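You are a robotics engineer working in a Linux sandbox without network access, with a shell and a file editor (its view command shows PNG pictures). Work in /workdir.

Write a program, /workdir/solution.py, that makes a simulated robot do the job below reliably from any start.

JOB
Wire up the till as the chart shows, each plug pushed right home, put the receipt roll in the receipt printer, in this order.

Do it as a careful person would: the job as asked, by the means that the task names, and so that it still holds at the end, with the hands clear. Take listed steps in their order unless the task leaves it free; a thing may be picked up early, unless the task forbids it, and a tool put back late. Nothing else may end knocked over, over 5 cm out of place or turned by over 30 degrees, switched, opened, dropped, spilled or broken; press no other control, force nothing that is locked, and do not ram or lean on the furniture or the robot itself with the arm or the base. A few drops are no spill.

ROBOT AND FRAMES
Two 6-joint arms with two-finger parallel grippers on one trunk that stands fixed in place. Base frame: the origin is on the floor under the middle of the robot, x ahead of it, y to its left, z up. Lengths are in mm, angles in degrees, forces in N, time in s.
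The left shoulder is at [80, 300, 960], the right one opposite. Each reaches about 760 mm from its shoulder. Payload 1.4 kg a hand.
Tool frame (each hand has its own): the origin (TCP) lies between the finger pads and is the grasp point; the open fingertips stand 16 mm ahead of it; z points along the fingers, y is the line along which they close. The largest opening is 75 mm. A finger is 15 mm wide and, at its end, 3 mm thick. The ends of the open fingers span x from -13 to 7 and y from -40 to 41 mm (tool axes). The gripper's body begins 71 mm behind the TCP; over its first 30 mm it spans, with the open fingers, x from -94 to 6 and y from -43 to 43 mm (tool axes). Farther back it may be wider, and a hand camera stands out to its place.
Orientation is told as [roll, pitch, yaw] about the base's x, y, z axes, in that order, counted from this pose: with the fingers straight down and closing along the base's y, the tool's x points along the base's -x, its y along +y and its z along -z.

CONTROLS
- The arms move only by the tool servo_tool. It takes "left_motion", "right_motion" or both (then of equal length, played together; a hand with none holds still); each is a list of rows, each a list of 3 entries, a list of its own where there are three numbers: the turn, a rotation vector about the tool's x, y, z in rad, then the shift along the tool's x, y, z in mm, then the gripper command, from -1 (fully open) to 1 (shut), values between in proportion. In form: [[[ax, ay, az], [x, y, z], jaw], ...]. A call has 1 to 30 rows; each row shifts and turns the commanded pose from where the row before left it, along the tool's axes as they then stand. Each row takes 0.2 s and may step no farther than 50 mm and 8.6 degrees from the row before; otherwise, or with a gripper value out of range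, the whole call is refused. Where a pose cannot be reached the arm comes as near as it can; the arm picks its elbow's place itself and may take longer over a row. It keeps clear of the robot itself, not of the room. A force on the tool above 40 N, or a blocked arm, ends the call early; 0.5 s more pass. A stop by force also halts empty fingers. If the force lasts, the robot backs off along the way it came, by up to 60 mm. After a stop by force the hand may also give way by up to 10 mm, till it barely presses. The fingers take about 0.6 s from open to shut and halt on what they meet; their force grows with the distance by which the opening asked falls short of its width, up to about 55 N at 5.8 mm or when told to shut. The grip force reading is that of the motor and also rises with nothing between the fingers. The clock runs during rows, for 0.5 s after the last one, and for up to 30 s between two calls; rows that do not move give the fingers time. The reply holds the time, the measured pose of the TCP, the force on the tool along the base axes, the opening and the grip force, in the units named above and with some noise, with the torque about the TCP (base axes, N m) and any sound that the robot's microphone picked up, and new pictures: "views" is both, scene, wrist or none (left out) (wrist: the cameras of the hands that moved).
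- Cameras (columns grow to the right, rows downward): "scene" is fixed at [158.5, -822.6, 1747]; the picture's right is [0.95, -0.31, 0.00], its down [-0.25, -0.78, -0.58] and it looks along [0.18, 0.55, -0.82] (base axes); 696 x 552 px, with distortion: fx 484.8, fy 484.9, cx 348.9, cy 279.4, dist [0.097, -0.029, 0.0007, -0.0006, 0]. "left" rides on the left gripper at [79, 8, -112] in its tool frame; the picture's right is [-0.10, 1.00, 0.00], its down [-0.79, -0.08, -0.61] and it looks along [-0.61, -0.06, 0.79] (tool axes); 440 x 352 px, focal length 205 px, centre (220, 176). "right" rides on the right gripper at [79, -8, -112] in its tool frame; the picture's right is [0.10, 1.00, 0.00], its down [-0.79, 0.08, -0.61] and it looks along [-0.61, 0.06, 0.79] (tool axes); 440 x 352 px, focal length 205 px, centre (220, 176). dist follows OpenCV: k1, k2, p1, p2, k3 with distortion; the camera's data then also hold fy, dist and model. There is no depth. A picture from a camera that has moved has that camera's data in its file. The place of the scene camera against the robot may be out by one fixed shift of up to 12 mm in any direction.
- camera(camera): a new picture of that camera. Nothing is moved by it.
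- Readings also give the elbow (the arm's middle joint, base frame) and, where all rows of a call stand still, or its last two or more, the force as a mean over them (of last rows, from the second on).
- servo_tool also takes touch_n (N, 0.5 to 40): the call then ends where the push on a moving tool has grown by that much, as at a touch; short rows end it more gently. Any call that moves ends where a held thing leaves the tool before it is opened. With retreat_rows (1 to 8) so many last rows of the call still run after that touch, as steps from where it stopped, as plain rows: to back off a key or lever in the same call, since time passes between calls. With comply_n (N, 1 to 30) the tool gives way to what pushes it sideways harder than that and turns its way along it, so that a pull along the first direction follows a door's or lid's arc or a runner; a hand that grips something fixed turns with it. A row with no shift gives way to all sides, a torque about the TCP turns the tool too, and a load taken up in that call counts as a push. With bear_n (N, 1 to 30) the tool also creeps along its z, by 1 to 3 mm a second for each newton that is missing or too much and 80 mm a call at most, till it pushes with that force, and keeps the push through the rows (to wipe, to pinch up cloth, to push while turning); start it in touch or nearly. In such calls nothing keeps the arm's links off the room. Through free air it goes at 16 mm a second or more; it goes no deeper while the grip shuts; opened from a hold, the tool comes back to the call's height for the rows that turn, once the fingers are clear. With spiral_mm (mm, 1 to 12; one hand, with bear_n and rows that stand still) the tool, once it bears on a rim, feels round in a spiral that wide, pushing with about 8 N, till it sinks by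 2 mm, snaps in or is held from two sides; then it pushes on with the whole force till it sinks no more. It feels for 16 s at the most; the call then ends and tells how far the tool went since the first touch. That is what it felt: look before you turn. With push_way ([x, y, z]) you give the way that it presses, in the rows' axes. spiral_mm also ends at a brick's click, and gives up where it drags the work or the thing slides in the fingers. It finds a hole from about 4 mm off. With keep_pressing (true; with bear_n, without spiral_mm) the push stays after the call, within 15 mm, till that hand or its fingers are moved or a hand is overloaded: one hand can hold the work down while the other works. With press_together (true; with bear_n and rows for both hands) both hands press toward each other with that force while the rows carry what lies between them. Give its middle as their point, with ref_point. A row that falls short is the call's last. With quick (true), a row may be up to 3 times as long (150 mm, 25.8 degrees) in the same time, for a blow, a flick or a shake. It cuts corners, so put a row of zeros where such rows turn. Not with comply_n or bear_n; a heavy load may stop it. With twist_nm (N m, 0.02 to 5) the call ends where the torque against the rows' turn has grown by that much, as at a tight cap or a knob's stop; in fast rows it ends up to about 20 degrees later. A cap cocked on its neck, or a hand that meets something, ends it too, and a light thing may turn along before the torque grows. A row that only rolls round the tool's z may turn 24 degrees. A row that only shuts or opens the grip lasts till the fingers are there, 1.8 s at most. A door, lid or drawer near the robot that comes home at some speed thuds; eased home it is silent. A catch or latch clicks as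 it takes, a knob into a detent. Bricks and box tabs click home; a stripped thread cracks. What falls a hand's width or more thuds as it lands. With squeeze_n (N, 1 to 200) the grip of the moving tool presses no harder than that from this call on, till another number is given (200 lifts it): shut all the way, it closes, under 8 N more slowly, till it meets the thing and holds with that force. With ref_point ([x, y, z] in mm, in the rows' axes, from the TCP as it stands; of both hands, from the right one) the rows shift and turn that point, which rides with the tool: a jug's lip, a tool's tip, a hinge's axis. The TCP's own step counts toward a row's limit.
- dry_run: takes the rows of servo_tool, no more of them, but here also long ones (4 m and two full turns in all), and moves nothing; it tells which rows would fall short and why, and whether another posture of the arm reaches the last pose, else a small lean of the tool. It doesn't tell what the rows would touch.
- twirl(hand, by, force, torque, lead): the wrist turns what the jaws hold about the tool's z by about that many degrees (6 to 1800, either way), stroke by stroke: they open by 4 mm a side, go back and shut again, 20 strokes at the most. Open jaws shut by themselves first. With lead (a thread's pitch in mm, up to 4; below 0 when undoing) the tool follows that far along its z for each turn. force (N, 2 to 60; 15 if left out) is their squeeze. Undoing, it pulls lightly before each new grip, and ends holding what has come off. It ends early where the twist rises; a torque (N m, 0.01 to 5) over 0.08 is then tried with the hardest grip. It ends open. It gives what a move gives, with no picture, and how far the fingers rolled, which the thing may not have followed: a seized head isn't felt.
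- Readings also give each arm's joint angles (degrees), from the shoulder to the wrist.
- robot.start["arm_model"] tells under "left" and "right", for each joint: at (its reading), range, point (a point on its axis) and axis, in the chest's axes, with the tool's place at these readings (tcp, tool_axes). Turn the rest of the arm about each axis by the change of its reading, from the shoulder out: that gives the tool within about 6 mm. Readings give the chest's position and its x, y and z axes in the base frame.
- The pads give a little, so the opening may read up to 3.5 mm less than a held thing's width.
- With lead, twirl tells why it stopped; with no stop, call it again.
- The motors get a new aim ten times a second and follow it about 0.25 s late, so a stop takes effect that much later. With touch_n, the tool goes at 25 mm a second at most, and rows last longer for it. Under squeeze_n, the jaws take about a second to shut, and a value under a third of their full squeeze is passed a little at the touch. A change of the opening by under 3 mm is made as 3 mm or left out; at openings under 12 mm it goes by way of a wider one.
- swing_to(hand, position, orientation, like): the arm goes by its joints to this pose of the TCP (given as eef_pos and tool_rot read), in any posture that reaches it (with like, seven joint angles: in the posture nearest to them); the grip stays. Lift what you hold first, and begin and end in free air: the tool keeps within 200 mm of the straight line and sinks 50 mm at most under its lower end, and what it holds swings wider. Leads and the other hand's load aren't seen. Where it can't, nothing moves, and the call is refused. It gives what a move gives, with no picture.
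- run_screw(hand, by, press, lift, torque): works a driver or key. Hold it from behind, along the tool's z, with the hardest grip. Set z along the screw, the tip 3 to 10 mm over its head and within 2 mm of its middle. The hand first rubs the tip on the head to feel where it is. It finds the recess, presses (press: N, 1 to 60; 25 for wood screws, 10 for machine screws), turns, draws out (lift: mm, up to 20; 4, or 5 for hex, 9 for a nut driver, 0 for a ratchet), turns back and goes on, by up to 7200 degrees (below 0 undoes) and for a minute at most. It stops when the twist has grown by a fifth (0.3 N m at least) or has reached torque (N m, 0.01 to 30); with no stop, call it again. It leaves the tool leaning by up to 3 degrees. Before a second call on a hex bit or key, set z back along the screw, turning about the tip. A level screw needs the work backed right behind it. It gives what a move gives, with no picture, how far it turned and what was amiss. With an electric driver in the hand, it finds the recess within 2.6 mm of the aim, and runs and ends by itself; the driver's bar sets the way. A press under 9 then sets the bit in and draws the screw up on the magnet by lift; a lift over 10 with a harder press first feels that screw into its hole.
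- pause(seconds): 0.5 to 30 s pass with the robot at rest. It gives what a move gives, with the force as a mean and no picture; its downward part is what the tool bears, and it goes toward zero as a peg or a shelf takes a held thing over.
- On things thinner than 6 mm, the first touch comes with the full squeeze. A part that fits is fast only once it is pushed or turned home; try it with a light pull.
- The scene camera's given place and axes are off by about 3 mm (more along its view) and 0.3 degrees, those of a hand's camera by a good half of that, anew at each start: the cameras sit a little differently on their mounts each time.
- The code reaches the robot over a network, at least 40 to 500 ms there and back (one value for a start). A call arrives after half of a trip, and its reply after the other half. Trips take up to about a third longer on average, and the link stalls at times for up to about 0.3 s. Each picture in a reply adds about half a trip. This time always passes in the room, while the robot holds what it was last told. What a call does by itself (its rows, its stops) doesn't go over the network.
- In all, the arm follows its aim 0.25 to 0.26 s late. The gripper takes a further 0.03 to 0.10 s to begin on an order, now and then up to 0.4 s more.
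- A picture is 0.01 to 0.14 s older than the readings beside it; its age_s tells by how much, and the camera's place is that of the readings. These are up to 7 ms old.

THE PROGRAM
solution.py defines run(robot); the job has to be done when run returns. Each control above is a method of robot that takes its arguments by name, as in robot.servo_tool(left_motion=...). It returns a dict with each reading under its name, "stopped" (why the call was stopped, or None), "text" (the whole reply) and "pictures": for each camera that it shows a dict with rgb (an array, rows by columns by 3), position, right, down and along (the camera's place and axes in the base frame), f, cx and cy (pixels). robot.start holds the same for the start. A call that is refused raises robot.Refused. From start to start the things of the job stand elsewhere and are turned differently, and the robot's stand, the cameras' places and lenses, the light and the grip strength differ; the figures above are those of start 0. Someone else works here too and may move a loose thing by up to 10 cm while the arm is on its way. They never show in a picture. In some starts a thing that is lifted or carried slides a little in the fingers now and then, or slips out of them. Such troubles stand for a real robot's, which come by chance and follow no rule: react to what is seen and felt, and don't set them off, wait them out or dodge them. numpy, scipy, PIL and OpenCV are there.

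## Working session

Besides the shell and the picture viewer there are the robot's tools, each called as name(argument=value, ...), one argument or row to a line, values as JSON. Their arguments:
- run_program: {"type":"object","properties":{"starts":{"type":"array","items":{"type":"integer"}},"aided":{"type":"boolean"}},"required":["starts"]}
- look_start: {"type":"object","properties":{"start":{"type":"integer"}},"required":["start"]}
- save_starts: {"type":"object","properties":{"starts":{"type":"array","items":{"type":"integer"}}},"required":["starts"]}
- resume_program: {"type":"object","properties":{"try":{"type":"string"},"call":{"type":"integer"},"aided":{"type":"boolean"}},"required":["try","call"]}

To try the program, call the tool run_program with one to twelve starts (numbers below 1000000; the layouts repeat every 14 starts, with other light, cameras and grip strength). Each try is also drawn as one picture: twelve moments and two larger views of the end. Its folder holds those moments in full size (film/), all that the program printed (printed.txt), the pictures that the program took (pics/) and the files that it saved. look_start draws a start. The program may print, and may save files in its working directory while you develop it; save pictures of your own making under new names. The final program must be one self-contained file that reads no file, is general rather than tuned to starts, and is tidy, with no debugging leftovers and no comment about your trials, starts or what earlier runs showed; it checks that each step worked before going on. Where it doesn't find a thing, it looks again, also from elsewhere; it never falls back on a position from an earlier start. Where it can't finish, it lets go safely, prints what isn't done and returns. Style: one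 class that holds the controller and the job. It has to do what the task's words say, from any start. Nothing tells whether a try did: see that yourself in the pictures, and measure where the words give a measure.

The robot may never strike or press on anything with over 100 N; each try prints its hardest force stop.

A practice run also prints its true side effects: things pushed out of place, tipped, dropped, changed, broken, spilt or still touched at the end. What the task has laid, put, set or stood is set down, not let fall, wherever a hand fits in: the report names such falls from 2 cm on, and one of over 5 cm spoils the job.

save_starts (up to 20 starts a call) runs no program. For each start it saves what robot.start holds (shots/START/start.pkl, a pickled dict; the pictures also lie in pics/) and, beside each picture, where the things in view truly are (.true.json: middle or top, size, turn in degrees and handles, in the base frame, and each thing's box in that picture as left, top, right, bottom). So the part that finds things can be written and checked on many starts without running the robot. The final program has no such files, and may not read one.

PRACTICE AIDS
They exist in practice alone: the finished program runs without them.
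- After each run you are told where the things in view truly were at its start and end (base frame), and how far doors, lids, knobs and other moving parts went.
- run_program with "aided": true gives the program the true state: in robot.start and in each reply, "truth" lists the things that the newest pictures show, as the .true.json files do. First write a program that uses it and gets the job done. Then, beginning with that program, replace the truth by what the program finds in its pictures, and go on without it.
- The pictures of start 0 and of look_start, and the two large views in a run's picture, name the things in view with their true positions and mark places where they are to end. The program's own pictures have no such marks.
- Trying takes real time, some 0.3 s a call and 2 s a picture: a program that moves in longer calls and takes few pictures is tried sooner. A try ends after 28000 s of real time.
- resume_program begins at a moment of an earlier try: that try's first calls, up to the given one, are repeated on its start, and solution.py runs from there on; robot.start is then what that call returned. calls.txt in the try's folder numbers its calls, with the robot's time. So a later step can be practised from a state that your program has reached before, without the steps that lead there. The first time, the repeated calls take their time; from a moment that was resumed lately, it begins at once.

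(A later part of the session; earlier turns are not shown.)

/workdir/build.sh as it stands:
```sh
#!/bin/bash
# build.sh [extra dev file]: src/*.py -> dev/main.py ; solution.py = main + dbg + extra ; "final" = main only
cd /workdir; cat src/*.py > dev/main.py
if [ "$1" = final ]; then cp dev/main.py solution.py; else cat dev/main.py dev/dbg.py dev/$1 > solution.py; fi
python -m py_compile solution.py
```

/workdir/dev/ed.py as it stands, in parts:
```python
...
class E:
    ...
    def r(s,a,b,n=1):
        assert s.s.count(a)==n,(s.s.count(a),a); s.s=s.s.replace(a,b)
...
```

```bash
cd /workdir; cat src/a_model.py; cat src/d_plugs.py
```

```text
"""Wire up the till as its chart shows, then put the receipt roll in the printer.

Lengths are in mm. Poses are 4 x 4 matrices, given in the till's frame unless named otherwise:
its origin is on the table under the till's POWER socket, x points into the devices, y to the
left and z up. A plug's own x points along its nose, from the middle of its body.
"""
from collections import Counter, namedtuple
from contextlib import suppress
from itertools import islice, product
from types import SimpleNamespace

import cv2
import numpy as np
from scipy.linalg import block_diag
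from scipy.spatial.transform import Rotation
from scipy.special import ndtr

# ---------------------------------------------------------------- what the things are like

TABLE_HEIGHT = 740.0
LIGHT, DARK = (170, 175, 175), (42, 43, 47)
PAINT = {"white": (225, 225, 220), "yellow": (225, 185, 25), "red": (185, 40, 40),
         "green": (35, 130, 60), "blue": (38, 88, 195)}
HOLE = {"white": (5.5, 5.5), "yellow": (12.8, 8.8), "red": (12.8, 8.8), "green": (13, 5.4), "blue": (13, 5.4)}

# The chart joins the two sockets of each colour. Name: colour, place, shade of the face.
SOCKETS = {
    "till POWER": ("white", np.array([0, -0.4, 103]), LIGHT),
    "till PRINTER": ("yellow", np.array([0, -50.2, 103]), LIGHT),
    "till DRAWER": ("red", np.array([0, -100, 103]), LIGHT),
    "till CARDS": ("green", np.array([0, -149.8, 103]), LIGHT),
    "till SCANNER": ("blue", np.array([0, -199.6, 103]), LIGHT),
    "power supply": ("white", np.array([0, 235, 30]), DARK),
    "receipt printer": ("yellow", np.array([0, 130, 40]), DARK),
    "cash drawer": ("red", np.array([0, -160, 40]), DARK),
    "card reader": ("green", np.array([0, -305, 40]), LIGHT),
    "scanner": ("blue", np.array([0, -415, 40]), DARK),
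}

# Outer boxes of the bolted-down devices: low corner, high corner, shade.
DEVICES = {
    "power supply": ((0, 200, 0), (110, 270, 58), DARK),
    "receipt printer": ((0, 72, 0), (160, 188, 74), DARK),
    "cash drawer": ((0, -240, 0), (330, 40, 80), DARK),
    "till": ((0, -235, 80), (135, 35, 146), LIGHT),
    "card reader": ((0, -342, 0), (125, -266, 68), LIGHT),
    "scanner": ((0, -458, 0), (90, -372, 80), DARK),
    "scanner's head": ((15, -458, 80), (90, -372, 150), DARK),
}
# The screen and the chart, the wall, and the table without its top skin, which the fingertips may touch.
BACKGROUND = [((200, -240, 0), (500, 500, 450)), ((-300, 490, -740), (500, 600, 900)), ((-240, -900, -99), (500, 490, -5))]
# The parts of the table over which the printer's and the drawer's lead will hang.
LOOPS = {"yellow": ((-160, -170, -20), (20, 170, 50)), "red": ((-195, -225, -20), (20, -50, 50))}

# A plug's body: length, width, height and edge radius; then the length of its nose.
PLUG = {"white": (32, 13, 13, 2.0, 9), "yellow": (32, 16, 14, 2.0, 12), "red": (32, 16, 14, 2.0, 12),
        "green": (31, 17, 11, 1.5, 8.5), "blue": (31, 17, 11, 1.5, 8.5)}
SLEEVE, LEAD_LENGTH = 11.0, 300.0
ROLL_RADIUS, ROLL_WIDTH = 23.5, 57.0
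BAY = np.array([54.0, 130.3, 63.5])  # the middle of a roll that lies in the printer

# ---------------------------------------------------------------- what the hand is like

# Corners of a finger in the tool frame, with y counted outward from its inner face.
FINGER = np.array([(7.5, 0, 14.5), (0, 0, 16.3), (-17, 0, 1), (-45, 0, -40), (-58, 0, -70), (14, 0, -70),
                   (7.5, 3, 14.5), (0, 3, 16.3), (14, 22, -70), (14, 22, -55), (-58, 22, -70)], float)
PAD = np.array([2.0, 0.0, 8.0])  # the middle of the patch with which the fingertips hold a plug
GRIPPER_ROW = 236  # a hand camera's picture shows only the gripper from this row on
FULL_OPENING = 75.0

# How far off these may be: the till's first guessed pose; then, for each arm, its joints' zeros,
# its stand and its camera's mount. What is left of a joint's error drifts with posture, or is play.
ERROR_SPREAD = np.array([25, 25, 1.5, 0.1, 0.1, 5] + 2 * ([3] * 6 + [1.5] * 3 + [1.5] * 3 + [0.25] * 3))
DRIFT, PLAY = 0.25, 0.12

# ---------------------------------------------------------------- geometry

FINGERS_DOWN = np.diag([-1.0, 1.0, -1.0])


def frame(position=(0, 0, 0), axes=np.eye(3)):
    pose = np.eye(4)
    pose[:3, :3], pose[:3, 3] = axes, position
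    return pose


def inverse(pose):
    return frame(-pose[:3, 3] @ pose[:3, :3], pose[:3, :3].T)


def carry(pose, points):
    return np.asarray(points) @ pose[:3, :3].T + pose[:3, 3]


def shifted(pose, shift):
    return frame(pose[:3, 3] + shift, pose[:3, :3])


def turn(vector):
    """The rotation matrix of a rotation vector in radians."""
    return cv2.Rodrigues(np.array(vector, float))[0]


def turn_vector(axes):
    return Rotation.from_matrix(axes).as_rotvec()


def euler(roll=0.0, pitch=0.0, yaw=0.0):
    return Rotation.from_euler("xyz", [roll, pitch, yaw], degrees=True).as_matrix()


def heading(pose):
    return np.degrees(np.arctan2(pose[1, 0], pose[0, 0]))


def distance(pose, other):
    return np.linalg.norm(pose[:3, 3] - other[:3, 3])


def nudged(pose, step):
    """The pose shifted by step[:3] and turned about its origin by step[3:] degrees."""
    return frame(pose[:3, 3] + step[:3], turn(np.radians(step[3:])) @ pose[:3, :3])


def difference(goal, pose):
    """The step that nudges pose onto goal."""
    return np.r_[goal[:3, 3] - pose[:3, 3], np.degrees(turn_vector(goal[:3, :3] @ pose[:3, :3].T))]


def between(start, goal, shift, angle):
    """Evenly spaced poses after start up to goal, at most shift mm and angle degrees apart."""
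    step = difference(goal, start)
    count = max(1, int(np.ceil(max(np.linalg.norm(step[:3]) / shift, np.linalg.norm(step[3:]) / angle))))
    return [nudged(start, step * (i + 1) / count) for i in range(count)]


def spread(*deviations):
    """The covariance of independent errors."""
    return np.diag(np.square(deviations, dtype=float))


def lattice(*axes):
    return np.stack(np.meshgrid(*axes, indexing="ij"), -1).astype(float)


def box_distance(points, low, high):
    """Signed distance of the points from a box."""
    outside = np.maximum(np.subtract(low, points), np.subtract(points, high))
    return np.linalg.norm(np.maximum(outside, 0), axis=-1) + np.minimum(outside.max(-1), 0)


def forward(arm, joints):
    """Tool pose in the base frame at these joint angles, and its change with each angle (per degree)."""
    axes, shift, hinges, points = np.eye(3), np.zeros(3), [], []
    for axis, point, angle in zip(arm.axes, arm.points, np.radians(joints - arm.zero)):
        hinges.append(axes @ axis)
        points.append(axes @ point + shift)
        step = turn(axis * angle)
        shift, axes = shift + axes @ (point - step @ point), axes @ step
    pose = frame(shift, axes) @ arm.tool
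    return pose, np.vstack([np.radians(np.cross(hinges, pose[:3, 3] - np.array(points))).T, np.transpose(hinges)])


def solve_joints(arm, goal, joints, limits=(-360, 360)):
    """Joint angles near the given ones for a tool pose in the base frame, and the miss that remains."""
    scale = np.array([1, 1, 1, 3, 3, 3.0])
    for _ in range(25):
        pose, jacobian = forward(arm, joints)
        miss, jacobian = difference(goal, pose) * scale, jacobian * scale[:, None]
        if np.abs(miss).max() < 0.003:
            break
        step = np.linalg.solve(jacobian.T @ jacobian + 0.01 * np.eye(6), jacobian.T @ miss)
        joints = np.clip(joints + step * min(1, 25 / np.abs(step).max()), *limits)
    return joints, np.linalg.norm(miss)


def hand_axes(yaw=0.0, tilt=0.0, lean=0.0):
    """The hand's axes with its fingers tilted forward, then leant to the left, then turned."""
    return euler(lean, 0, yaw) @ euler(pitch=-tilt) @ FINGERS_DOWN


def finger_corners(opening):
    """The corners of the two fingers in the tool frame."""
    return np.array([(FINGER + [0, opening / 2, 0]) * [1, side, 1] for side in (1, -1)])


def hand_balls(opening):
    """Centres and radii of balls that outline the hand, with its wrist and its camera, in the tool frame."""
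    corners = finger_corners(opening)
    edges = [np.linspace(corners[:, a], corners[:, b], 6)
             for a, b in ((2, 3), (3, 4), (0, 5), (6, 9), (7, 10), (1, 2), (8, 10))]
    body = lattice(np.linspace(-94, 10, 9), np.linspace(-46, 46, 3), [-71, -101])
    rack = lattice(np.linspace(-94, -76, 5), [-30, 0, 30], [-51])
    points = np.vstack([np.reshape(part, (-1, 3)) for part in (edges, body, rack)])
    round_parts = [(-43, 0, -130, 36), (-43, 0, -170, 45), (-43, 0, -235, 48),
                   (82, 0, -116, 24), (55, 0, -114, 10), (30, 0, -114, 10)]
    return np.vstack([np.c_[points, np.zeros(len(points))], round_parts])


def roll_of(pose):
    """How far a plug is tipped about its length, from -90 to 90 degrees."""
    return (np.degrees(np.arctan2(pose[2, 1], pose[2, 2])) + 90) % 180 - 90


def on_side(pose):
    return abs(roll_of(pose)) > 55


def girth(kind, pose):
    """How wide and how high a plug or the roll is as it lies at this pose."""
    if kind == "roll":
        return ROLL_WIDTH, 2 * ROLL_RADIUS
    return PLUG[kind][2:0:-1] if on_side(pose) else PLUG[kind][1:3]


def lying(kind, x, y, yaw, roll=0.0):
    """The pose of a plug on the table."""
    axes, (_, width, height, radius, _) = euler(roll, 0, yaw), PLUG[kind]
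    return frame((x, y, abs(axes[2, 1:]) @ [width / 2 - radius, height / 2 - radius] + radius), axes)


def grip_pose(kind, pose, grip):
    """The hand's pose for a grip on a plug or the roll that lies at this pose."""
    axes = euler(yaw=heading(pose)) @ hand_axes(grip.skew, grip.tilt, grip.lean)
    hand = frame(carry(pose, (grip.slide, 0, 0)) - axes @ PAD, axes)
    if kind == "roll":
        return shifted(hand, [0, 0, grip.lift])
    lowest = carry(hand, finger_corners(girth(kind, pose)[0] + grip.room))[..., 2].min()
    table = pose[2, 3] - lying(kind, 0, 0, 0, roll_of(pose))[2, 3]
    return shifted(hand, [0, 0, table + grip.lift - lowest])


def clamped(hand, pose):
    """How a thing at this pose sits in the tool frame once the fingers have shut on it and lined it up."""
    pose = inverse(hand) @ pose
    across = pose[:3, 1 + abs(pose[1, 1:3]).argmax()]
    swing = np.cross(across * np.sign(across[1]), [0, 1, 0])
    return frame(pose[:3, 3] * [1, 0, 1], turn(swing / np.sinc(np.arcsin(np.linalg.norm(swing)) / np.pi)) @ pose[:3, :3])


def seated(socket, depth, offset=(0, 0)):
    """The pose of a plug whose nose is so deep in a socket, or that far off it in y and z."""
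    colour, place, _ = SOCKETS[socket]
    return frame(place + [depth - PLUG[colour][0] / 2 - PLUG[colour][4], *offset])

# ---------------------------------------------------------------- plugs and the roll in pictures

# How each paint differs from the table in log(red / green) and log(blue / green).
HUE = {"white": (0.145, -0.16), "yellow": (0.43, -2.0), "red": (1.7, -0.22),
       "green": (-0.95, -0.95), "blue": (-0.55, 0.55)}
# Weights of red, green and blue that make a plug stand out from the table, the fingers and the devices.
TINT = {"yellow": (0.3, 0.7, -1), "red": (1, -0.9, -0.1), "green": (-0.6, 1, -0.5), "blue": (-1, -0.6, 1)}
TABLE_GRID = lattice(np.r_[-270:70:1.5], np.r_[-700:500:1.5], [7])[:, :, 0]

# A thing's pose, the share of its outline that the picture bears out, and the pose's covariance.
Fit = namedtuple("Fit", "pose share covariance")


def plug_parts(colour):
    """The corners of a plug's body and those of its nose."""
    length, width, height, _, nose = PLUG[colour]
    corners = lattice(*[[-0.5, 0.5]] * 3).reshape(-1, 3)
    return corners * [length, width, height], corners * [nose, *HOLE[colour]] + [(length + nose) / 2, 0, 0]


def grid_cells(points):
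    """The points as pixels of a map over TABLE_GRID."""
    return (points[..., 1::-1] - TABLE_GRID[0, 0, 1::-1]) / 1.5


def in_sight(view, points):
    shown = (sample(view.free, project(view, points)) > 0.99) & (carry(inverse(view.pose), points)[..., 2] > 60)
    boxes = [(np.subtract(low, 3), np.add(high, 3)) for low, high, _ in DEVICES.values()]
    shown[shown] = ~hidden(points[shown], view.pose[:3, 3], boxes)
    return shown


def hues(view):
    log = np.log(blurred(view.image, 0.7) + 4)
    return log[..., ::2] - log[..., 1:2]


def table_hue(view):
    """The table's hue in this view, or None if it shows too little of it from above."""
    points = TABLE_GRID[40:160:5, 70:-40:5]
    way = view.pose[:3, 3] - points
    seen = sample(hues(view), project(view, points))[in_sight(view, points) & (way[..., 2] > np.hypot(*way.T[:2]).T)]
    return np.median(seen, 0) if len(seen) > 500 else None


def paint_in(view, colour):
    """How much each pixel looks like this paint, from 0 to 1."""
    hue, way = hues(view) - view.table, np.array(HUE[colour])
    if colour == "white":
        level = cv2.medianBlur(view.image[..., 0].astype(np.uint8), 101) + 4.0
        paint = (np.clip(2.2 - 12 * np.linalg.norm(hue - way, axis=2), 0, 1)
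                 * np.clip(3 * blurred(view.image[..., 0], 0.7) / level - 2.6, 0, 1))
    else:
        along, across = hue @ way / (way @ way), hue @ [way[1], -way[0]] / (way @ way)
        paint = np.clip(4 * along - 1, 0, 1) * np.clip(4 - 7 * abs(across) / np.maximum(along, 0.1), 0, 1)
    return (paint * view.free).astype(np.float32)


def plug_blobs(paint, colour):
    """Rough poses of the plugs in a map of one paint over TABLE_GRID."""
    _, width, height, _, _ = PLUG[colour]
    thick = blurred(paint, 2.7)
    peaks = (thick == cv2.dilate(thick, np.ones((15, 15)))) & (thick > 0.55)
    parts = [(lattice(np.r_[-12:13:4], [-4, 0, 4], [0]), 1.0), (lattice([-19, -22, -25], [0], [0]), 0.4),
             (lattice(np.r_[-24:25:8], [-width / 2 - 7, width / 2 + 7], [0]), -1.0),
             (lattice([-23, 23], [-6, 6], [0]), -0.4), (lattice([23, 29, 33], [0], [0]), -0.3)]
    points = np.vstack([part.reshape(-1, 3) for part, _ in parts])
    weights = np.concatenate([np.full(part[..., 0].size, weight / part[..., 0].size) for part, weight in parts])
    yaws = np.r_[0:360:10]
    turned = np.array([points @ euler(yaw=yaw).T for yaw in yaws])
    found = []
    for peak in TABLE_GRID[peaks][np.argsort(-thick[peaks])[:10]]:
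        centres = (peak + lattice(np.r_[-8:9:2], np.r_[-8:9:2], [0])).reshape(-1, 3)
        cells = grid_cells(centres[:, None, None] + turned).reshape(-1, len(points), 2)
        scores = (sample(paint, cells) @ weights).reshape(len(centres), -1)
        i, j = np.unravel_index(scores.argmax(), scores.shape)
        if scores[i, j] > 0.6 and all(np.linalg.norm(centres[i] - pose[:3, 3]) > 12 for pose in found):
            found.append(frame((*centres[i, :2], height / 2), euler(yaw=yaws[j])))
    return found


def shape_of(thing):
    """The corners of a plug's or the roll's core, the radius that rounds them, and the balls of a plug's sleeve."""
    if thing == "roll":
        rim = np.array([euler(pitch=angle)[0] * (ROLL_RADIUS - 0.5) for angle in range(0, 360, 15)])
        return np.vstack([rim + [0, side * (ROLL_WIDTH / 2 - 0.5), 0] for side in (1, -1)]), 0.5, np.zeros((0, 4))
    length, width, height, radius, _ = PLUG[thing]
    corners = lattice(*[[-1, 1]] * 3).reshape(-1, 3) * (np.array([length, width, height]) / 2 - radius)
    return corners, radius, np.linspace((-length / 2, 0, 0, 4), (-length / 2 - SLEEVE, 0, 0, 3), 9)


def outline_of(view, pose, thing):
    """Points of a thing's core, the picture's directions from them to its outline, and how far out that lies."""
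    corners, radius, sleeve = shape_of(thing)
    pixels = project(view, carry(pose, corners)).astype(np.float32)
    hull = cv2.convexHull(pixels, returnPoints=False).ravel()
    scale = view.focal[0] / max(carry(inverse(view.pose), pose[:3, 3])[2], 30)
    balls, outline = project(view, carry(pose, sleeve[:, :3])), []

    def square_to(way):
        return np.array([way[1], -way[0]]) / max(np.linalg.norm(way), 1e-6)

    for a, b in zip(hull, np.roll(hull, -1)):
        out = square_to(pixels[b] - pixels[a])
        out *= np.sign(out @ (pixels[a] - pixels.mean(0)))
        count = int(np.linalg.norm(pixels[b] - pixels[a]) / 1.5)
        for share in (np.arange(count) + 0.5) / max(count, 1):
            edge = pixels[a] + share * (pixels[b] - pixels[a]) + out * radius * scale
            if (np.linalg.norm(edge - balls, axis=1) > sleeve[:, 3] * scale + 1.5).all():
                outline.append([*(corners[a] + share * (corners[b] - corners[a])), *out, radius])
    for (*point, girth), pixel in zip(sleeve[1:-1], balls[1:-1]):
        for out in np.outer((1, -1), square_to(balls[-1] - balls[0])):
            if cv2.pointPolygonTest(pixels[hull], tuple(pixel + out * girth * scale), True) < -2 - radius * scale:
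                outline.append([*point, *out, girth])
    points, outs, radii = np.split(np.reshape(outline, (-1, 6)), [3, 5], axis=1)
    return points, outs, radii[:, 0]


def signal_of(view, thing):
    """A grey picture in which this thing is bright, and what lies around it is near or under zero."""
    if thing == "roll":
        return blurred(paint_in(view, "white") * 100, 1)
    red, blue = np.exp(view.table)
    return blurred(view.image @ TINT.get(thing, (0.3, 0.7, -(0.3 * red + 0.7) / blue)), 0.6)


def fit_outline(view, guess, thing, covariance, reaches=(5, 3, 2, 1.5)):
    """Lay a thing's outline on the picture, from a guess with this covariance in the thing's own axes."""
    signal = signal_of(view, thing)
    step, trust = np.zeros(6), np.linalg.inv(covariance)

    def posed(change):
        return guess @ nudged(np.eye(4), change)

    def outline(change):
        placed = carry(posed(change), points)
        depth = np.maximum(carry(inverse(view.pose), placed)[:, 2], 30)
        return project(view, placed) + outs * (radii * view.focal[0] / depth)[:, None]

    for reach in reaches:
        points, outs, radii = outline_of(view, posed(step), thing)
        if len(points) < 12:
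            return Fit(guess, 0.0, covariance)
        lines = outline(step)[:, None] + np.arange(-reach - 2.5, reach + 2.51, 0.5)[:, None] * outs[:, None]
        profile, each = sample(signal, lines), np.arange(len(points))
        fall = profile[:, 2:-6] - profile[:, 6:-2]
        edginess = fall * np.clip(1 - np.maximum(profile[:, 8:], 0) / np.maximum(profile[:, :-8], 1), 0, 1)
        at = edginess[:, 1:-1].argmax(1) + 1
        for _ in range(2):
            at = np.clip(at + np.argmax([fall[each, at + k] for k in (-1, 0, 1)], 0) - 1, 1, fall.shape[1] - 2)
        a, b, c = (fall[each, at + k] for k in (-1, 0, 1))
        exact = np.clip(0.5 * (a - c) / np.minimum(a - 2 * b + c, -1e-6), -1, 1)
        edges = lines[each, at + 4] + outs * 0.5 * exact[:, None]
        found = ((sample(view.free, lines).min(1) > 0.5)
                 & (edginess[each, at] > max(3, 0.25 * np.percentile(edginess.max(1), 70))))
        for _ in range(4):
            miss = ((edges - outline(step)) * outs).sum(1)
            slope = np.transpose([((edges - outline(step + e / 100)) * outs).sum(1) - miss for e in np.eye(6)]) * 100
            weighted = slope.T * found / (1 + (miss / (0.3 * reach)) ** 2) / 0.8 ** 2
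            covariance = np.linalg.inv(weighted @ slope + trust)
            step = step - covariance @ (weighted @ miss + trust @ step)
    return Fit(posed(step), np.mean(found & (abs(miss) < 0.67 * reaches[-1])), covariance)


def best_fit(fits):
    return max(fits, key=lambda fit: fit.share)


def fit_lying(view, guess, colour, turns, shifts=((0, 0),)):
    """Fit a plug that lies on the table near a guess, starting from these further rolls and these shifts of it.

    Its lead may hold it tipped or with its tail up; if it is nearly level, it is taken to lie flat."""
    fits = []
    for turning, shift in product(turns, shifts):
        start = lying(colour, *guess[:2, 3] + euler(yaw=heading(guess))[:2, :2] @ shift, heading(guess), roll_of(guess) + turning)
        level = np.kron(np.eye(2), euler(roll_of(guess) + turning))
        fit = fit_outline(view, start, colour, level.T @ spread(5, 5, 2.5, 12, 6, 8) @ level, (7, 4, 2.5, 1.5))
        fits.append((fit.share - 0.13 * bool(turning), fit))
    pose, share, covariance = max(fits, key=lambda item: item[0])[1]
    roll, pitch, yaw = Rotation.from_matrix(pose[:3, :3]).as_euler("xyz", degrees=True)
    symmetry = 90 if PLUG[colour][1] == PLUG[colour][2] else 180
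    roll = (roll + symmetry / 2) % symmetry - symmetry / 2
    return Fit(frame(pose[:3, 3], euler(roll * (abs(roll) > 10), pitch * (abs(pitch) > 5), yaw)), share, covariance)


def spot_roll(view):
    """The fit of the roll on the table or on its cradle, or None."""
    points = TABLE_GRID[::2, ::2] + [0, 0, 20]
    paint = blurred(sample(paint_in(view, "white"), project(view, points)) * in_sight(view, points), 4)
    if paint.max() < 0.6:
        return None
    place = points.reshape(-1, 3)[paint.argmax()]
    fit = best_fit(fit_outline(view, frame(place, euler(yaw=yaw)), "roll", spread(12, 12, 2.5, 0.5, 0.5, 15), (12, 7, 4, 2.5))
                   for yaw in range(-90, 90, 30))
    return fit if fit.share > 0.45 else None


def read_table(view, covered):
    """What a view shows of the table, leaving out the bodies whose corners are given.

    Gives where it is in sight, the map of each paint, and the plugs as (colour, fit)."""
    mask = np.ones_like(view.free)
    for corners in covered:
        if carry(inverse(view.pose), corners)[:, 2].min() > 30:
            cover(mask, project(view, corners), 4)
    pixels = project(view, TABLE_GRID)
    shown = in_sight(view, TABLE_GRID) & (sample(mask, pixels) > 0.99)
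    paints = {colour: sample(paint_in(view, colour), pixels) * shown for colour in PAINT}
    plugs = [(colour, fit_lying(view, guess, colour, (0, 90))) for colour in PAINT for guess in plug_blobs(paints[colour], colour)]
    return shown, paints, [(colour, fit) for colour, fit in plugs if fit.share > 0.5]
```

```bash
cd /workdir; cat src/b_scene.py src/c_marks.py; cat dev/dbg.py; cat dev/fake.py; cat dev/brief.sh dev/ins.sh
```

```text
# ---------------------------------------------------------------- pictures
# A view is a picture with its camera's pose and a mask of the pixels that are free of the robot.


def make_view(picture):
    axes = np.column_stack([picture["right"], picture["down"], picture["along"]])
    return SimpleNamespace(
        image=picture["rgb"].astype(np.float32), free=np.ones(picture["rgb"].shape[:2], np.float32),
        pose=frame(picture["position"], Rotation.from_matrix(axes).as_matrix()),
        focal=np.array([picture["f"], picture.get("fy", picture["f"])], float),
        centre=np.array([picture["cx"], picture["cy"]]) - 0.5, distortion=picture.get("dist", (0, 0))[:2])


def project(view, points, camera=None):
    """The pixels at which points appear, for the view's own camera pose unless another is given."""
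    local = carry(inverse(view.pose if camera is None else camera), points)
    plane = local[..., :2] / np.maximum(local[..., 2:], 1)
    square = np.minimum((plane ** 2).sum(-1, keepdims=True), 2)
    return plane * (1 + view.distortion[0] * square + view.distortion[1] * square ** 2) * view.focal + view.centre


def sample(image, pixels):
    pixels = np.clip(pixels, -9, 9999).astype(np.float32)
    return cv2.remap(image, pixels[..., 0], pixels[..., 1], cv2.INTER_LINEAR)


def blurred(image, sigma):
    return cv2.GaussianBlur(image.astype(np.float32), (0, 0), sigma)


def cover(mask, pixels, margin):
    """Clear the mask over the convex hull of these pixels."""
    hull = cv2.convexHull(np.clip(pixels, -3000, 3000).round().astype(np.int32))
    cv2.fillConvexPoly(mask, hull, 0)
    cv2.polylines(mask, [hull], True, 0, 2 * margin + 1)


def hidden(points, eye, boxes):
    """Which points have one of the boxes between them and the eye."""
    way = eye - points
    way = np.where(np.abs(way) < 1e-6, 1e-6, way)
    result = np.zeros(points.shape[:-1], bool)
    for low, high, *_ in boxes:
        a, b = (low - points) / way, (high - points) / way
        enter, leave = np.minimum(a, b).max(-1), np.maximum(a, b).min(-1)
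        result |= (enter < leave) & (leave > 1e-3) & (enter < 1)
    return result


def rough_places(views):
    """Likely poses of the till in the base frame, best first, from the pattern of dark, light and table."""
    table = lattice([-150, -90, -45, -14, 20, 60, 110], np.r_[-560:440:30], [0]).reshape(-1, 3)
    points = [table[np.min([box_distance(table, *box[:2]) for box in DEVICES.values()], 0) > 8]]
    looks = [(0.2, 1.0)] * len(points[0])
    for low, high, shade in DEVICES.values():
        for axis, place in ((2, high[2] + 1), (0, low[0] - 1), (1, low[1] - 1), (1, high[1] + 1)):
            spans = [np.linspace(a + 12, b - 12, max(2, int((b - a) / 32))) for a, b in zip(low, high)]
            spans[0] = spans[0][spans[0] < 170]
            spans[axis] = [place]
            points.append(lattice(*spans).reshape(-1, 3))
            looks += [(1.0 if shade == LIGHT else -1.0, 0.0)] * len(points[-1])
    points, looks = np.vstack(points), np.float32(looks)
    logs = [np.log(blurred(view.image, 2) + 8) for view in views]
    features = [np.dstack([log.mean(2), np.clip(log[..., 2] - log[..., 0], -0.05, 0.5), view.free])
                for log, view in zip(logs, views)]

    def match(view, feature, origins, axes):
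        shown = ~hidden(points, (view.pose[:3, 3] - origins.mean(0)) @ axes, DEVICES.values())
        seen = sample(feature, project(view, origins[:, None] + points[shown] @ axes.T))
        weight = (seen[..., 2] > 0.99) + np.float32(1e-6)
        total, score = weight.sum(1), 0
        for channel in range(2):
            a, b = (v - ((v * weight).sum(1) / total)[:, None] for v in (seen[..., channel], looks[shown, channel]))
            score += (a * b * weight).sum(1) / np.sqrt((a * a * weight).sum(1) * (b * b * weight).sum(1) + 1e-6)
        return score * np.minimum(total / 150, 1)

    def best(xs, ys, yaws):
        origins = lattice(xs, ys, [TABLE_HEIGHT]).reshape(-1, 3)
        scores = [sum(match(*pair, origins, euler(yaw=yaw)) for pair in zip(views, features)) for yaw in yaws]
        return sorted(((s.max(), *origins[s.argmax(), :2], yaw) for s, yaw in zip(scores, yaws)), reverse=True)

    rough = [place for y in range(-500, 600, 200)
             for place in best(np.r_[250:750:25], np.r_[y - 100:y + 100:25], np.r_[-60:61:5])]
    places = []
    for _, x, y, yaw in sorted(rough, reverse=True):
        if len(places) < 4 and all(np.hypot(x - p[1], y - p[2]) + 8 * abs(yaw - p[3]) > 120 for p in places):
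            places.append(best(x + np.r_[-25:26:5], y + np.r_[-25:26:5], yaw + np.r_[-5:6])[0])
    return [frame((x, y, TABLE_HEIGHT), euler(yaw=yaw)) for _, x, y, yaw in sorted(places, reverse=True)]


# ---------------------------------------------------------------- the camera's pose from the sockets' marks


def draw_mark(name, y, z, blur):
    """The look of a socket with its painted frame and label at these places on its face."""
    colour, _, shade = SOCKETS[name]

    def patch(width, height, up=0.0):
        return ((ndtr((y + width / 2) / blur[0]) - ndtr((y - width / 2) / blur[0]))
                * (ndtr((z - up + height / 2) / blur[1]) - ndtr((z - up - height / 2) / blur[1])))[..., None]

    ink = (25, 25, 25) if colour in ("white", "yellow") else (230, 230, 230)
    face, paint, ink, rim, hole = (np.array([shade, PAINT[colour], ink, (105,) * 3, (22,) * 3]) / 255) ** 2.2
    width, height = HOLE[colour]
    light = (face + (patch(30.85, 23.75) - patch(28.35, 21.25) + patch(45.75, 11.95, 20.5)) * (paint - face)
             + patch(41, 7, 20.5) * 0.3 * (ink - paint)
             + patch(width + 1.5, height + 1.5) * (rim - face) + patch(width, height) * (hole - rim))
    return np.maximum(light, 1e-4) ** (1 / 2.2)


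def footprint(view, camera, place):
    """How far a pixel reaches along y and z on the devices' faces at this place."""
    if carry(inverse(camera), place)[2] < 50 or camera[0, 3] > -30:
        return np.full(2, np.inf)
    pixels = project(view, place + np.array([(0, 0, 0), (0, 1, 0), (0, 0, 1)]), camera)
    return np.linalg.norm(np.linalg.pinv((pixels[1:] - pixels[0]).T), axis=1)


def spot_mark(view, name, reach):
    """The pixel of a socket, sought within reach mm of where it should be, or None."""
    place = SOCKETS[name][1]
    size = footprint(view, view.pose, place)
    if size.max() > 3.5:
        return None
    points = lattice([0], np.r_[-24 - reach:25 + reach], np.r_[-15 - reach:29 + reach])[0]
    pixels = project(view, place + points)
    free = (sample(view.free, pixels) > 0.99).astype(np.float32)
    if free.mean() < 0.15:
        return None
    inner = points[reach:-reach, reach:-reach]
    mark = blurred(draw_mark(name, inner[..., 1], inner[..., 2], 0.8 * size), 1.2)
    image, ones = blurred(sample(view.image, pixels), 1.2) / 255, np.ones(mark.shape[:2], np.float32)

    def total(a, b):
        return cv2.matchTemplate(a * free, np.ascontiguousarray(b), cv2.TM_CCORR)

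    count = np.maximum(total(1, ones), 1)
    both = seen = drawn = 0
    for a, b in zip(cv2.split(image), cv2.split(mark)):
        sum_a, sum_b = total(a, ones), total(1, b)
        both += total(a, b) - sum_a * sum_b / count
        seen += total(a * a, ones) - sum_a ** 2 / count
        drawn += total(1, b * b) - sum_b ** 2 / count
    score = both / np.sqrt(np.maximum(seen * drawn, 1e-3)) * (count > 0.6 * ones.size)
    i, j = np.unravel_index(score.argmax(), score.shape)
    if score[i, j] < 0.7 or min(i, j) == 0 or max(i, j) == 2 * reach:
        return None
    return project(view, place + [0, i - reach, j - reach])


def pose_from_spots(view, spots, prior, trust):
    """The camera pose that puts most of the spotted sockets on their pixels, and how many those are."""
    places, pixels = np.array([SOCKETS[name][1] for name in spots]), np.array(list(spots.values()))

    def fit(chosen):
        camera = prior
        for _ in range(3):
            now = project(view, places[chosen], camera).ravel()
            slope = np.transpose([project(view, places[chosen], nudged(camera, e / 100)).ravel() - now
                                  for e in np.eye(6)]) * 100
            pull = slope.T @ (pixels[chosen].ravel() - now) - trust @ difference(camera, prior)
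            camera = nudged(camera, np.linalg.solve(slope.T @ slope + trust, pull))
        step = difference(camera, prior)
        miss = np.linalg.norm(project(view, places, camera) - pixels, axis=1)
        return np.minimum(miss ** 2, 25).sum() + step @ trust @ step, camera, np.flatnonzero(miss < 5)

    pairs = [[i, j] for i in range(len(places)) for j in range(max(0, i - 2), i + 1)]
    agreeing = min(map(fit, pairs), key=lambda result: result[0])[2]
    return (fit(agreeing)[1] if len(agreeing) else prior), len(agreeing)


def compare_mark(view, image, name, blur):
    """Normal equations for the camera step that lays a drawn mark on the picture, or None if it is not seen."""
    place, (eye, axes) = SOCKETS[name][1], (view.pose[:3, 3], view.pose[:3, :3])
    size = footprint(view, view.pose, place)
    if size.max() > 3:
        return None
    corners = project(view, place + lattice([0], [-25, 25], [-15, 29]).reshape(-1, 3))
    low, high = (np.clip(c, 0, image.shape[1::-1]).astype(int) for c in (corners.min(0), corners.max(0) + 2))
    rows, columns = (index.ravel() for index in np.mgrid[low[1]:high[1], low[0]:high[0]])
    rays = np.c_[(np.c_[columns, rows] - view.centre) / view.focal, np.ones(len(rows))] @ axes.T
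    rays *= -eye[0] / np.maximum(rays[:, :1], 1e-6)
    _, y, z = (eye + rays - place).T
    used = (abs(y) < np.where(z < 12, 19, 24.5)) & (z > -14.5) & (z < 28.5) & (view.free[rows, columns] > 0)
    if used.sum() * size.prod() < 180:
        return None
    rays, y, z, seen = rays[used], y[used], z[used], image[rows[used], columns[used]]
    mark, along_y, along_z = (draw_mark(name, y + a, z + b, size * blur) for a, b in ((0, 0), (0.05, 0), (0, 0.05)))
    plain = (abs(y) > 21) | (abs(z - 20.5) > 4.5)
    weight = start = np.where(plain, 1, 0.05)
    for _ in range(3):
        error, gain = np.empty_like(mark), np.empty(3)
        for c in range(3):
            terms = np.c_[mark[:, c], np.ones(len(y)), mark[:, c] * y / 25, mark[:, c] * z / 25]
            normal = (terms.T * weight) @ terms + np.diag([1e-9, 0.002, 1e-9, 1e-9]) * len(y)
            lighting = np.linalg.solve(normal, (terms.T * weight) @ seen[:, c])
            error[:, c], gain[c] = seen[:, c] - terms @ lighting, lighting[0]
        length = np.linalg.norm(error, axis=1)
        scale = max(2.5 * np.median(length[plain]), 6)
        weight = start / (1 + (length / scale) ** 2) ** 2
    contrast = weight @ ((seen - np.average(seen, 0, weight)) ** 2).sum(1)
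    if weight @ length ** 2 > 0.5 * contrast or gain.min() <= 0:
        return None
    slide = np.eye(3)[1:] - rays[:, 1:, None] / rays[:, :1, None] * np.eye(3)[0]
    slide = np.concatenate([slide, np.radians(np.cross(rays[:, None], slide))], 2)
    slope = (np.stack([along_y - mark, along_z - mark], 2) / 0.05 * gain[:, None] @ slide).reshape(-1, 6)
    weighted = slope.T * np.repeat(weight, 3) / (2 * scale) ** 2
    return weighted @ slope, weighted @ error.ravel()


def track(view, covariance):
    """Correct view.pose by the sockets in sight; gives how many they are, the pose measured and its covariance."""
    prior, trust = view.pose, np.linalg.inv(covariance)
    deviations = np.sqrt(np.diag(covariance))
    doubt = deviations[:3].max() + 4.5 * deviations[3:].max()
    for reach in ([60] if doubt > 12 else []) + ([14] if doubt > 1.2 else []):
        spots = {name: pixel for name in SOCKETS if (pixel := spot_mark(view, name, reach)) is not None}
        if spots:
            view.pose, _ = pose_from_spots(view, spots, prior, trust)
    for blur in (2, 1.2, 0.8, 0.8):
        image = blurred(view.image, np.sqrt(blur ** 2 - 0.63))
        marks = [mark for name in SOCKETS if (mark := compare_mark(view, image, name, blur)) is not None]
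        if not marks:
            break
        normal, pull = (sum(parts) for parts in zip(*marks))
        noise = np.linalg.inv(normal + 1e-3 * np.diag(np.diag(trust)))
        measured = nudged(view.pose, noise @ pull)
        view.pose = nudged(view.pose, np.linalg.solve(normal + trust, pull - trust @ difference(view.pose, prior)))
    step = difference(view.pose, prior)
    if len(marks) < (4 if doubt > 12 else 2 if doubt > 5 else 1) or step @ trust @ step > 100:
        view.pose = prior
        return 0, None, None
    return len(marks), measured, noise + spread(0.1, 0.1, 0.1, 0.03, 0.03, 0.03)



# ======================================================== development only
import pickle as _pk, time as _time, traceback as _tb
np.set_printoptions(precision=1,suppress=True,linewidth=220)
_LOG=[]; _F=open('dbg.txt','a',buffering=1); _N=[0]
def _s(a):
    if isinstance(a,(float,np.floating)): return '%.2f'%a
    if isinstance(a,np.ndarray): return '['+' '.join('%.1f'%x for x in a.ravel())+']'
    return str(a)
def say(*a): print('%4d'%_N[0],*map(_s,a),file=_F)
class Rec:
    def __init__(s,robot): s._r=robot; s.start=robot.start; s.Refused=robot.Refused; _LOG.append(('start',{},robot.start))
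    def __getattr__(s,n):
        def f(**k):
            r=getattr(s._r,n)(**k); _N[0]+=1; _LOG.append((n,k,{a:b for a,b in r.items() if a!='pictures'}))
            extra=[l for l in r['text'].split('\n') if not l.startswith(('left_','right_','chest','time','stops so far','picture','{','left joints','right joints'))]
            if extra and n!='camera': say('!!',extra)
            return r
        return f
def pose6(T): return np.r_[T[:3,3],Rotation.from_matrix(T[:3,:3]).as_euler('xyz',degrees=True)].round(1)
def hand6(T): return pose6(T@frame(axes=FINGERS_DOWN))
def p3(T): return '(%.0f %.0f %.0f / %.0f)'%(*T[:3,3],heading(T))
def dump(): _pk.dump(_LOG,open('log.pkl','wb'))
def wrap(name,before=None,after=None):
    old=getattr(TillJob,name)
    def f(self,*a,**k):
        x=before(self,*a,**k) if before else None; r=old(self,*a,**k)
        if after: after(self,r,x,*a,**k)
        return r
    setattr(TillJob,name,f)
def _after_look(self,v,before,arm,*a,**k):
    h=arm.held
    say('  look',arm.name[0],'marks',v.marks,hand6(v.hand),'corr',difference(v.hand,before)[:3],*(('held',_best[0],pose6(frame(axes=hand_axes(0,47))@self.in_hand(arm))) if h else ()))
    _LOG.append(('view',dict(arm=arm.name,n=_N[0],pose=v.pose,hand=v.hand,mount=v.mount,marks=v.marks,joints=arm.joints,width=arm.width,travel=arm.travel,till=self.till,nominal=arm.mount,table=v.table,
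        fix=(self.fixes[-1].pose,self.fixes[-1].noise) if v.marks else None,held=h and (h.kind,h.in_camera,h.gripped),plugs=[(p.kind,p.pose,p.socket) for p in self.plugs],roll=self.roll and self.roll.pose),self.reply))
wrap('look',lambda s,arm,*a,**k:s.hand(arm),_after_look)
wrap('drive',lambda s,arm,*a,**k:(arm.joints,arm.aim),lambda s,r,x,arm,aims,*a,**k:_LOG.append(('drive',dict(n=_N[0],arm=arm.name,q0=x[0],a0=x[1],q=arm.joints,a=arm.aim,rows=len(aims)),None)))
def p4(T): return p3(T)+('R%.0f'%roll_of(T) if abs(roll_of(T))>3 else '')+('P%.0f'%np.degrees(-T[2,0]) if abs(T[2,0])>.06 else '')
def g4(g): return '(t%g l%.0f k%g r%g s%g u%g)'%tuple(g)
wrap('note_table',None,lambda s,*a:say('  table',*['%s%s%.1f%s'%(p.kind[0],p4(p.pose),p.share,'' if p.fresh else '?') for p in s.plugs if not p.socket],'roll',s.roll and p3(s.roll.pose)))
_cur=[None]
wrap('attempt',lambda s,name,*a:_cur.__setitem__(0,name))
wrap('plan_shift',None,lambda s,r,*a:say('SHIFT',p3(r[2]),r[3]))
def _state(s): _pk.dump({k:v for k,v in vars(s).items() if k not in('robot','reply')},open('state_%d.pkl'%_N[0],'wb'))
wrap('recover',lambda s,why:(_state(s),say('SETBACK',_cur[0],':',why,[a.width for a in s.arms])))
wrap('pick',lambda s,arm,plug,grip,**k:say('WORK',_cur[0],':',arm.name[0],plug.kind,p4(plug.pose),g4(grip)),lambda s,r,x,arm,thing,grip,**k:say('  picked w',arm.width,'prior',pose6(frame(axes=hand_axes(0,47))@s.in_hand(arm))))
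_sock=[None]
def _nose(s,arm): return s.nose(arm)-SOCKETS[_sock[0]][1]
wrap('push_home',lambda s,arm,socket,*a:(_sock.__setitem__(0,socket),say('  aligned',_nose(s,arm))),lambda s,r,x,arm,socket,*a:say('HOME' if r else 'MISSED',socket))
wrap('press',None,lambda s,r,x,arm,goal,force:say('  press',int(force[0]),_nose(s,arm)) if arm.held and _sock[0] else 0)
_fo=fit_outline; _best=[0]
def best_fit(fits):
    r=max(fits,key=lambda f:f.share); _best[0]=r.share; return r
wrap('inspect',None,lambda s,r,x,plug,view:say('  out',plug.socket,r,_best[0]))
def run(robot):
    j=TillJob(Rec(robot)); t=_time.time()
    try: (experiment if 'experiment' in globals() else TillJob.run)(j)
    except BaseException: say(_tb.format_exc()); raise
    finally: say('END',j.reply['time'],'real %.0f'%(_time.time()-t),'cpu %.0f'%_time.process_time(),dict(j.setbacks)); dump()
"planning check without the simulator: true plug poses, nominal arms"
from t3 import *; import sys
def job(i):
    s=load(i); j=TillJob(SimpleNamespace(start=s)); j.rough=j.till=true_station(i)
    j.plugs=[SimpleNamespace(kind=c,pose=p,socket=None,share=1,fresh=True) for c,p in tplugs(i)]
    j.roll=SimpleNamespace(kind='roll',pose=frame((-45.8,325.3,29)))
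    def follow(arm,poses,pace=30):
        for p in poses: arm.joints=j.joints_for(arm,p,arm.joints)
    j.follow=follow
    for a in j.arms: a.ready=True; a.opening=a.width=3; j.park(a)
    return j
def g4(g): return '(t%g l%g k%g r%g s%g u%g)'%tuple(g)
if __name__=='__main__':
  for i in map(int,sys.argv[1:]):
    j=job(i); t=time.time(); out=[]
    for so in ORDER:
        p=j.loose_ends(SOCKETS[so][0])[so.startswith("till")!=(SOCKETS[so][0]=="white")]
        pl=j.plan_grip(p,p.pose,so)
        if pl:
            if pl[2]!=(43,0,0,22,-3,0): out.append('   %s %s %s %.0f'%(so,pl[1].name[0],g4(pl[2]),pl[0]))
        else:
            try: r=j.plan_shift(p,so,p.pose); out.append('   %s %s %s -> %s %s %s'%(so,p.pose[:2,3].round(),round(heading(p.pose)),r[0].name,g4(r[1]),(*r[2][:2,3].round().tolist(),round(heading(r[2])))))
            except Setback as e: out.append('   FAIL %s %s %s'%(so,p.pose[:2,3].round(),round(heading(p.pose))))
    print(i,len(j.plugs),round(time.time()-t,1),'|'.join(out))
#!/bin/bash
# brief.sh run : one line per step
grep -v -E '^ *[0-9]+   (look|table|press|aligned)' /workdir/runs/$1/dbg.txt | grep -v "!! \['heard: snap[^]]*'\]$" | sed -E 's/ +/ /g' | awk '/WORK|END/{printf "\n"} {printf "%s |", $0}' | sed -E 's/\| ?[0-9]+ (aligned|HOME|MISSED|out|picked)/| \1/g; s/prior \[[^]]*\]//g; s/(HOME|MISSED|out) (till|cash|receipt|power|card) ?[A-Za-z]*/\1/g; s/(HOME|MISSED|out) scanner/\1/g; s/WORK //' | cut -c1-${2:-330}; echo
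#!/bin/bash
# ins.sh run : one line per insertion attempt
awk '/aligned/{printf "\n%s %s %s %s |",$1,$3,$4,$5} /press [0-9]/{printf " %d:%s %s %s",$3,$4,$5,$6} /blocked/{printf " BLK"} /passed its limit/{printf " F40"} /heard/{match($0,/heard: [a-z, ]*/); printf " <%s>",substr($0,RSTART+7,RLENGTH-7)} /HOME|MISSED/{printf " %s %s %s",$2,$3,$4}' /workdir/runs/$1/dbg.txt | sed -E 's/\.[0-9]\]/&/g' | cut -c1-${2:-220}; echo
```

```bash
cd /workdir/dev && python - <<'E'
from ed import E
with E('../src/f_job.py') as e:
    e.r("[-np.copysign(16, roll)] * (abs(roll) > 20))","[-np.copysign(16, roll)] * int(abs(roll) > 20))")
E
cat ed.py; cd .. && ./build.sh none.py && cd dev && OMP_NUM_THREADS=1 timeout 500 python fake.py 0 3 7
```

```text
"tiny editing helpers"
import re
class E:
    def __init__(s,p): s.p='/workdir/'+p; s.s=open(s.p).read()
    def __enter__(s): return s
    def __exit__(s,t,*a):
        if t is None: open(s.p,'w').write(s.s)
    def r(s,a,b,n=1):
        assert s.s.count(a)==n,(s.s.count(a),a); s.s=s.s.replace(a,b)
    def d(s,name,text):
        "replace a def (with its decorators) by text"
        m=re.search(r'^( *)(@staticmethod\n *)?def %s\('%name,s.s,re.M); assert m,name
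        ind=len(m[1]); body=s.s.index('\n',m.end())
        e=re.compile(r'\n\n+(?= {0,%d}[^ \n])|\n*\Z'%ind).search(s.s,body)
        s.s=s.s[:m.start()]+text.strip('\n')+s.s[e.start():] if text else s.s[:m.start()]+s.s[e.end():]Traceback (most recent call last):
  File "<stdin>", line 2, in <module>
  File "/workdir/dev/ed.py", line 4, in __init__
    def __init__(s,p): s.p='/workdir/'+p; s.s=open(s.p).read()
                                              ~~~~^^^^^
FileNotFoundError: [Errno 2] No such file or directory: '/workdir/../src/f_job.py'
Traceback (most recent call last):
  File "/workdir/dev/fake.py", line 18, in <module>
    pl=j.plan_grip(p,p.pose,so)
  File "/workdir/dev/main.py", line 1187, in plan_grip
    leans = roll + np.array([0, 9, -9] + [-np.copysign(16, roll)] * (abs(roll) > 20))
                                         ~~~~~~~~~~~~~~~~~~~~~~~~~^~~~~~~~~~~~~~~~~~
TypeError: can't multiply sequence by non-int of type 'numpy.bool'
```

```bash
cd /workdir/dev && python - <<'E'
from ed import E
with E('src/f_job.py') as e:
    e.r("[-np.copysign(16, roll)] * (abs(roll) > 20))","[-np.copysign(16, roll)] * int(abs(roll) > 20))")
E
cd .. && ./build.sh none.py && cd dev && OMP_NUM_THREADS=1 timeout 500 python fake.py 0 3 7
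```

```text
0 10 11.3    receipt printer l (t43 l9 k12 r22 s-3 u0) 22|   till PRINTER [-104.  337.] 111 -> left (t35 l0 k200 r22 s0 u0) (-129.0, 307.0, 111)|   power supply l (t43 l0 k-12 r22 s1 u0) 10|   cash drawer r (t48.5 l0 k0 r22 s-7 u0) 10|   scanner [ -25. -106.] 90 -> right (t0 l18 k180 r12 s0 u0) (-70.0, -256.0, 60)|   card reader r (t43 l0 k-12 r22 s-3 u0) 7|   till SCANNER [ -25. -457.] -90 -> right (t20 l18 k0 r12 s0 u0) (-70.0, -457.0, -90)
3 10 3.1    till PRINTER l (t43 l0 k-12 r22 s-3 u0) 12|   power supply l (t43 l0 k-12 r22 s-3 u0) 7|   cash drawer r (t48.5 l-9 k0 r22 s-7 u0) 16|   scanner r (t43 l0 k0 r22 s-7 u0) 9
7 10 5.2    cash drawer r (t48.5 l0 k-12 r22 s-7 u0) 11|   till DRAWER r (t48.5 l0 k12 r22 s-3 u0) 14|   scanner r (t43 l0 k0 r22 s-7 u0) 9|   card reader r (t43 l0 k-12 r22 s1 u0) 9
```

```bash
cd /workdir; ls runs | tail -8; for r in runs/014*; do echo $r; ls $r; done; dev/brief.sh $(basename $(ls -d runs/014*7* | head -1)) 250 | tail -8
```

```text
011_start3
011_start8
012_start3
012_start8
013_start3
014_start3
014_start7
014_start8
runs/014_start3
calls.txt
dbg.txt
film
film.png
log.pkl
pics
printed.txt
solution.py
runs/014_start7
calls.txt
dbg.txt
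film
film.png
log.pkl
pics
printed.txt
solution.py
runs/014_start8
calls.txt
dbg.txt
film
film.png
log.pkl
pics
printed.txt
solution.py
 381 till SCANNER : r blue (-100 -474 8 / 17) (t48.5 l0 k0 r22 s-3 u0) | 388 SETBACK till SCANNER : the fingers missed a blue plug [25.9, 18.7] |
 392 till SCANNER : r blue (-99 -477 7 / 15) (t48.5 l0 k0 r22 s-3 u0) | 399 SETBACK till SCANNER : the fingers missed a blue plug [25.9, 18.7] |
 403 till SCANNER : r blue (-100 -479 7 / 13) (t43 l-9 k0 r22 s-3 u0) | 410 SETBACK till SCANNER : the fingers missed a blue plug [25.9, 18.4] |
 414 till SCANNER : r blue (-99 -480 7 / 13) (t43 l0 k0 r22 s1 u0) | 422 SETBACK till SCANNER : the fingers missed a blue plug [25.9, 18.7] |
 426 till SCANNER : r blue (-100 -481 7 / 13) (t43 l0 k0 r12 s-3 u0) | 433 SETBACK till SCANNER : the fingers missed a blue plug [25.9, 18.7] |
 437 till SCANNER : r blue (-99 -482 7 / 12) (t43 l0 k0 r22 s-3 u0) | 444 SETBACK till SCANNER : the fingers missed a blue plug [25.9, 18.7] | out -0.93 1.00 | out 1.11 0.97 | out -0.60 1.00 | out 1.13 1.00 | out -0.57 0.98 | out -0.66 0.97 | out -0.
 477 END 1334.80 real 671 cpu 76 {'blue': 1, 'till PRINTER': 11.0, 'scanner': 0.5, 'till SCANNER': 10, 'roll': 1} |
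```

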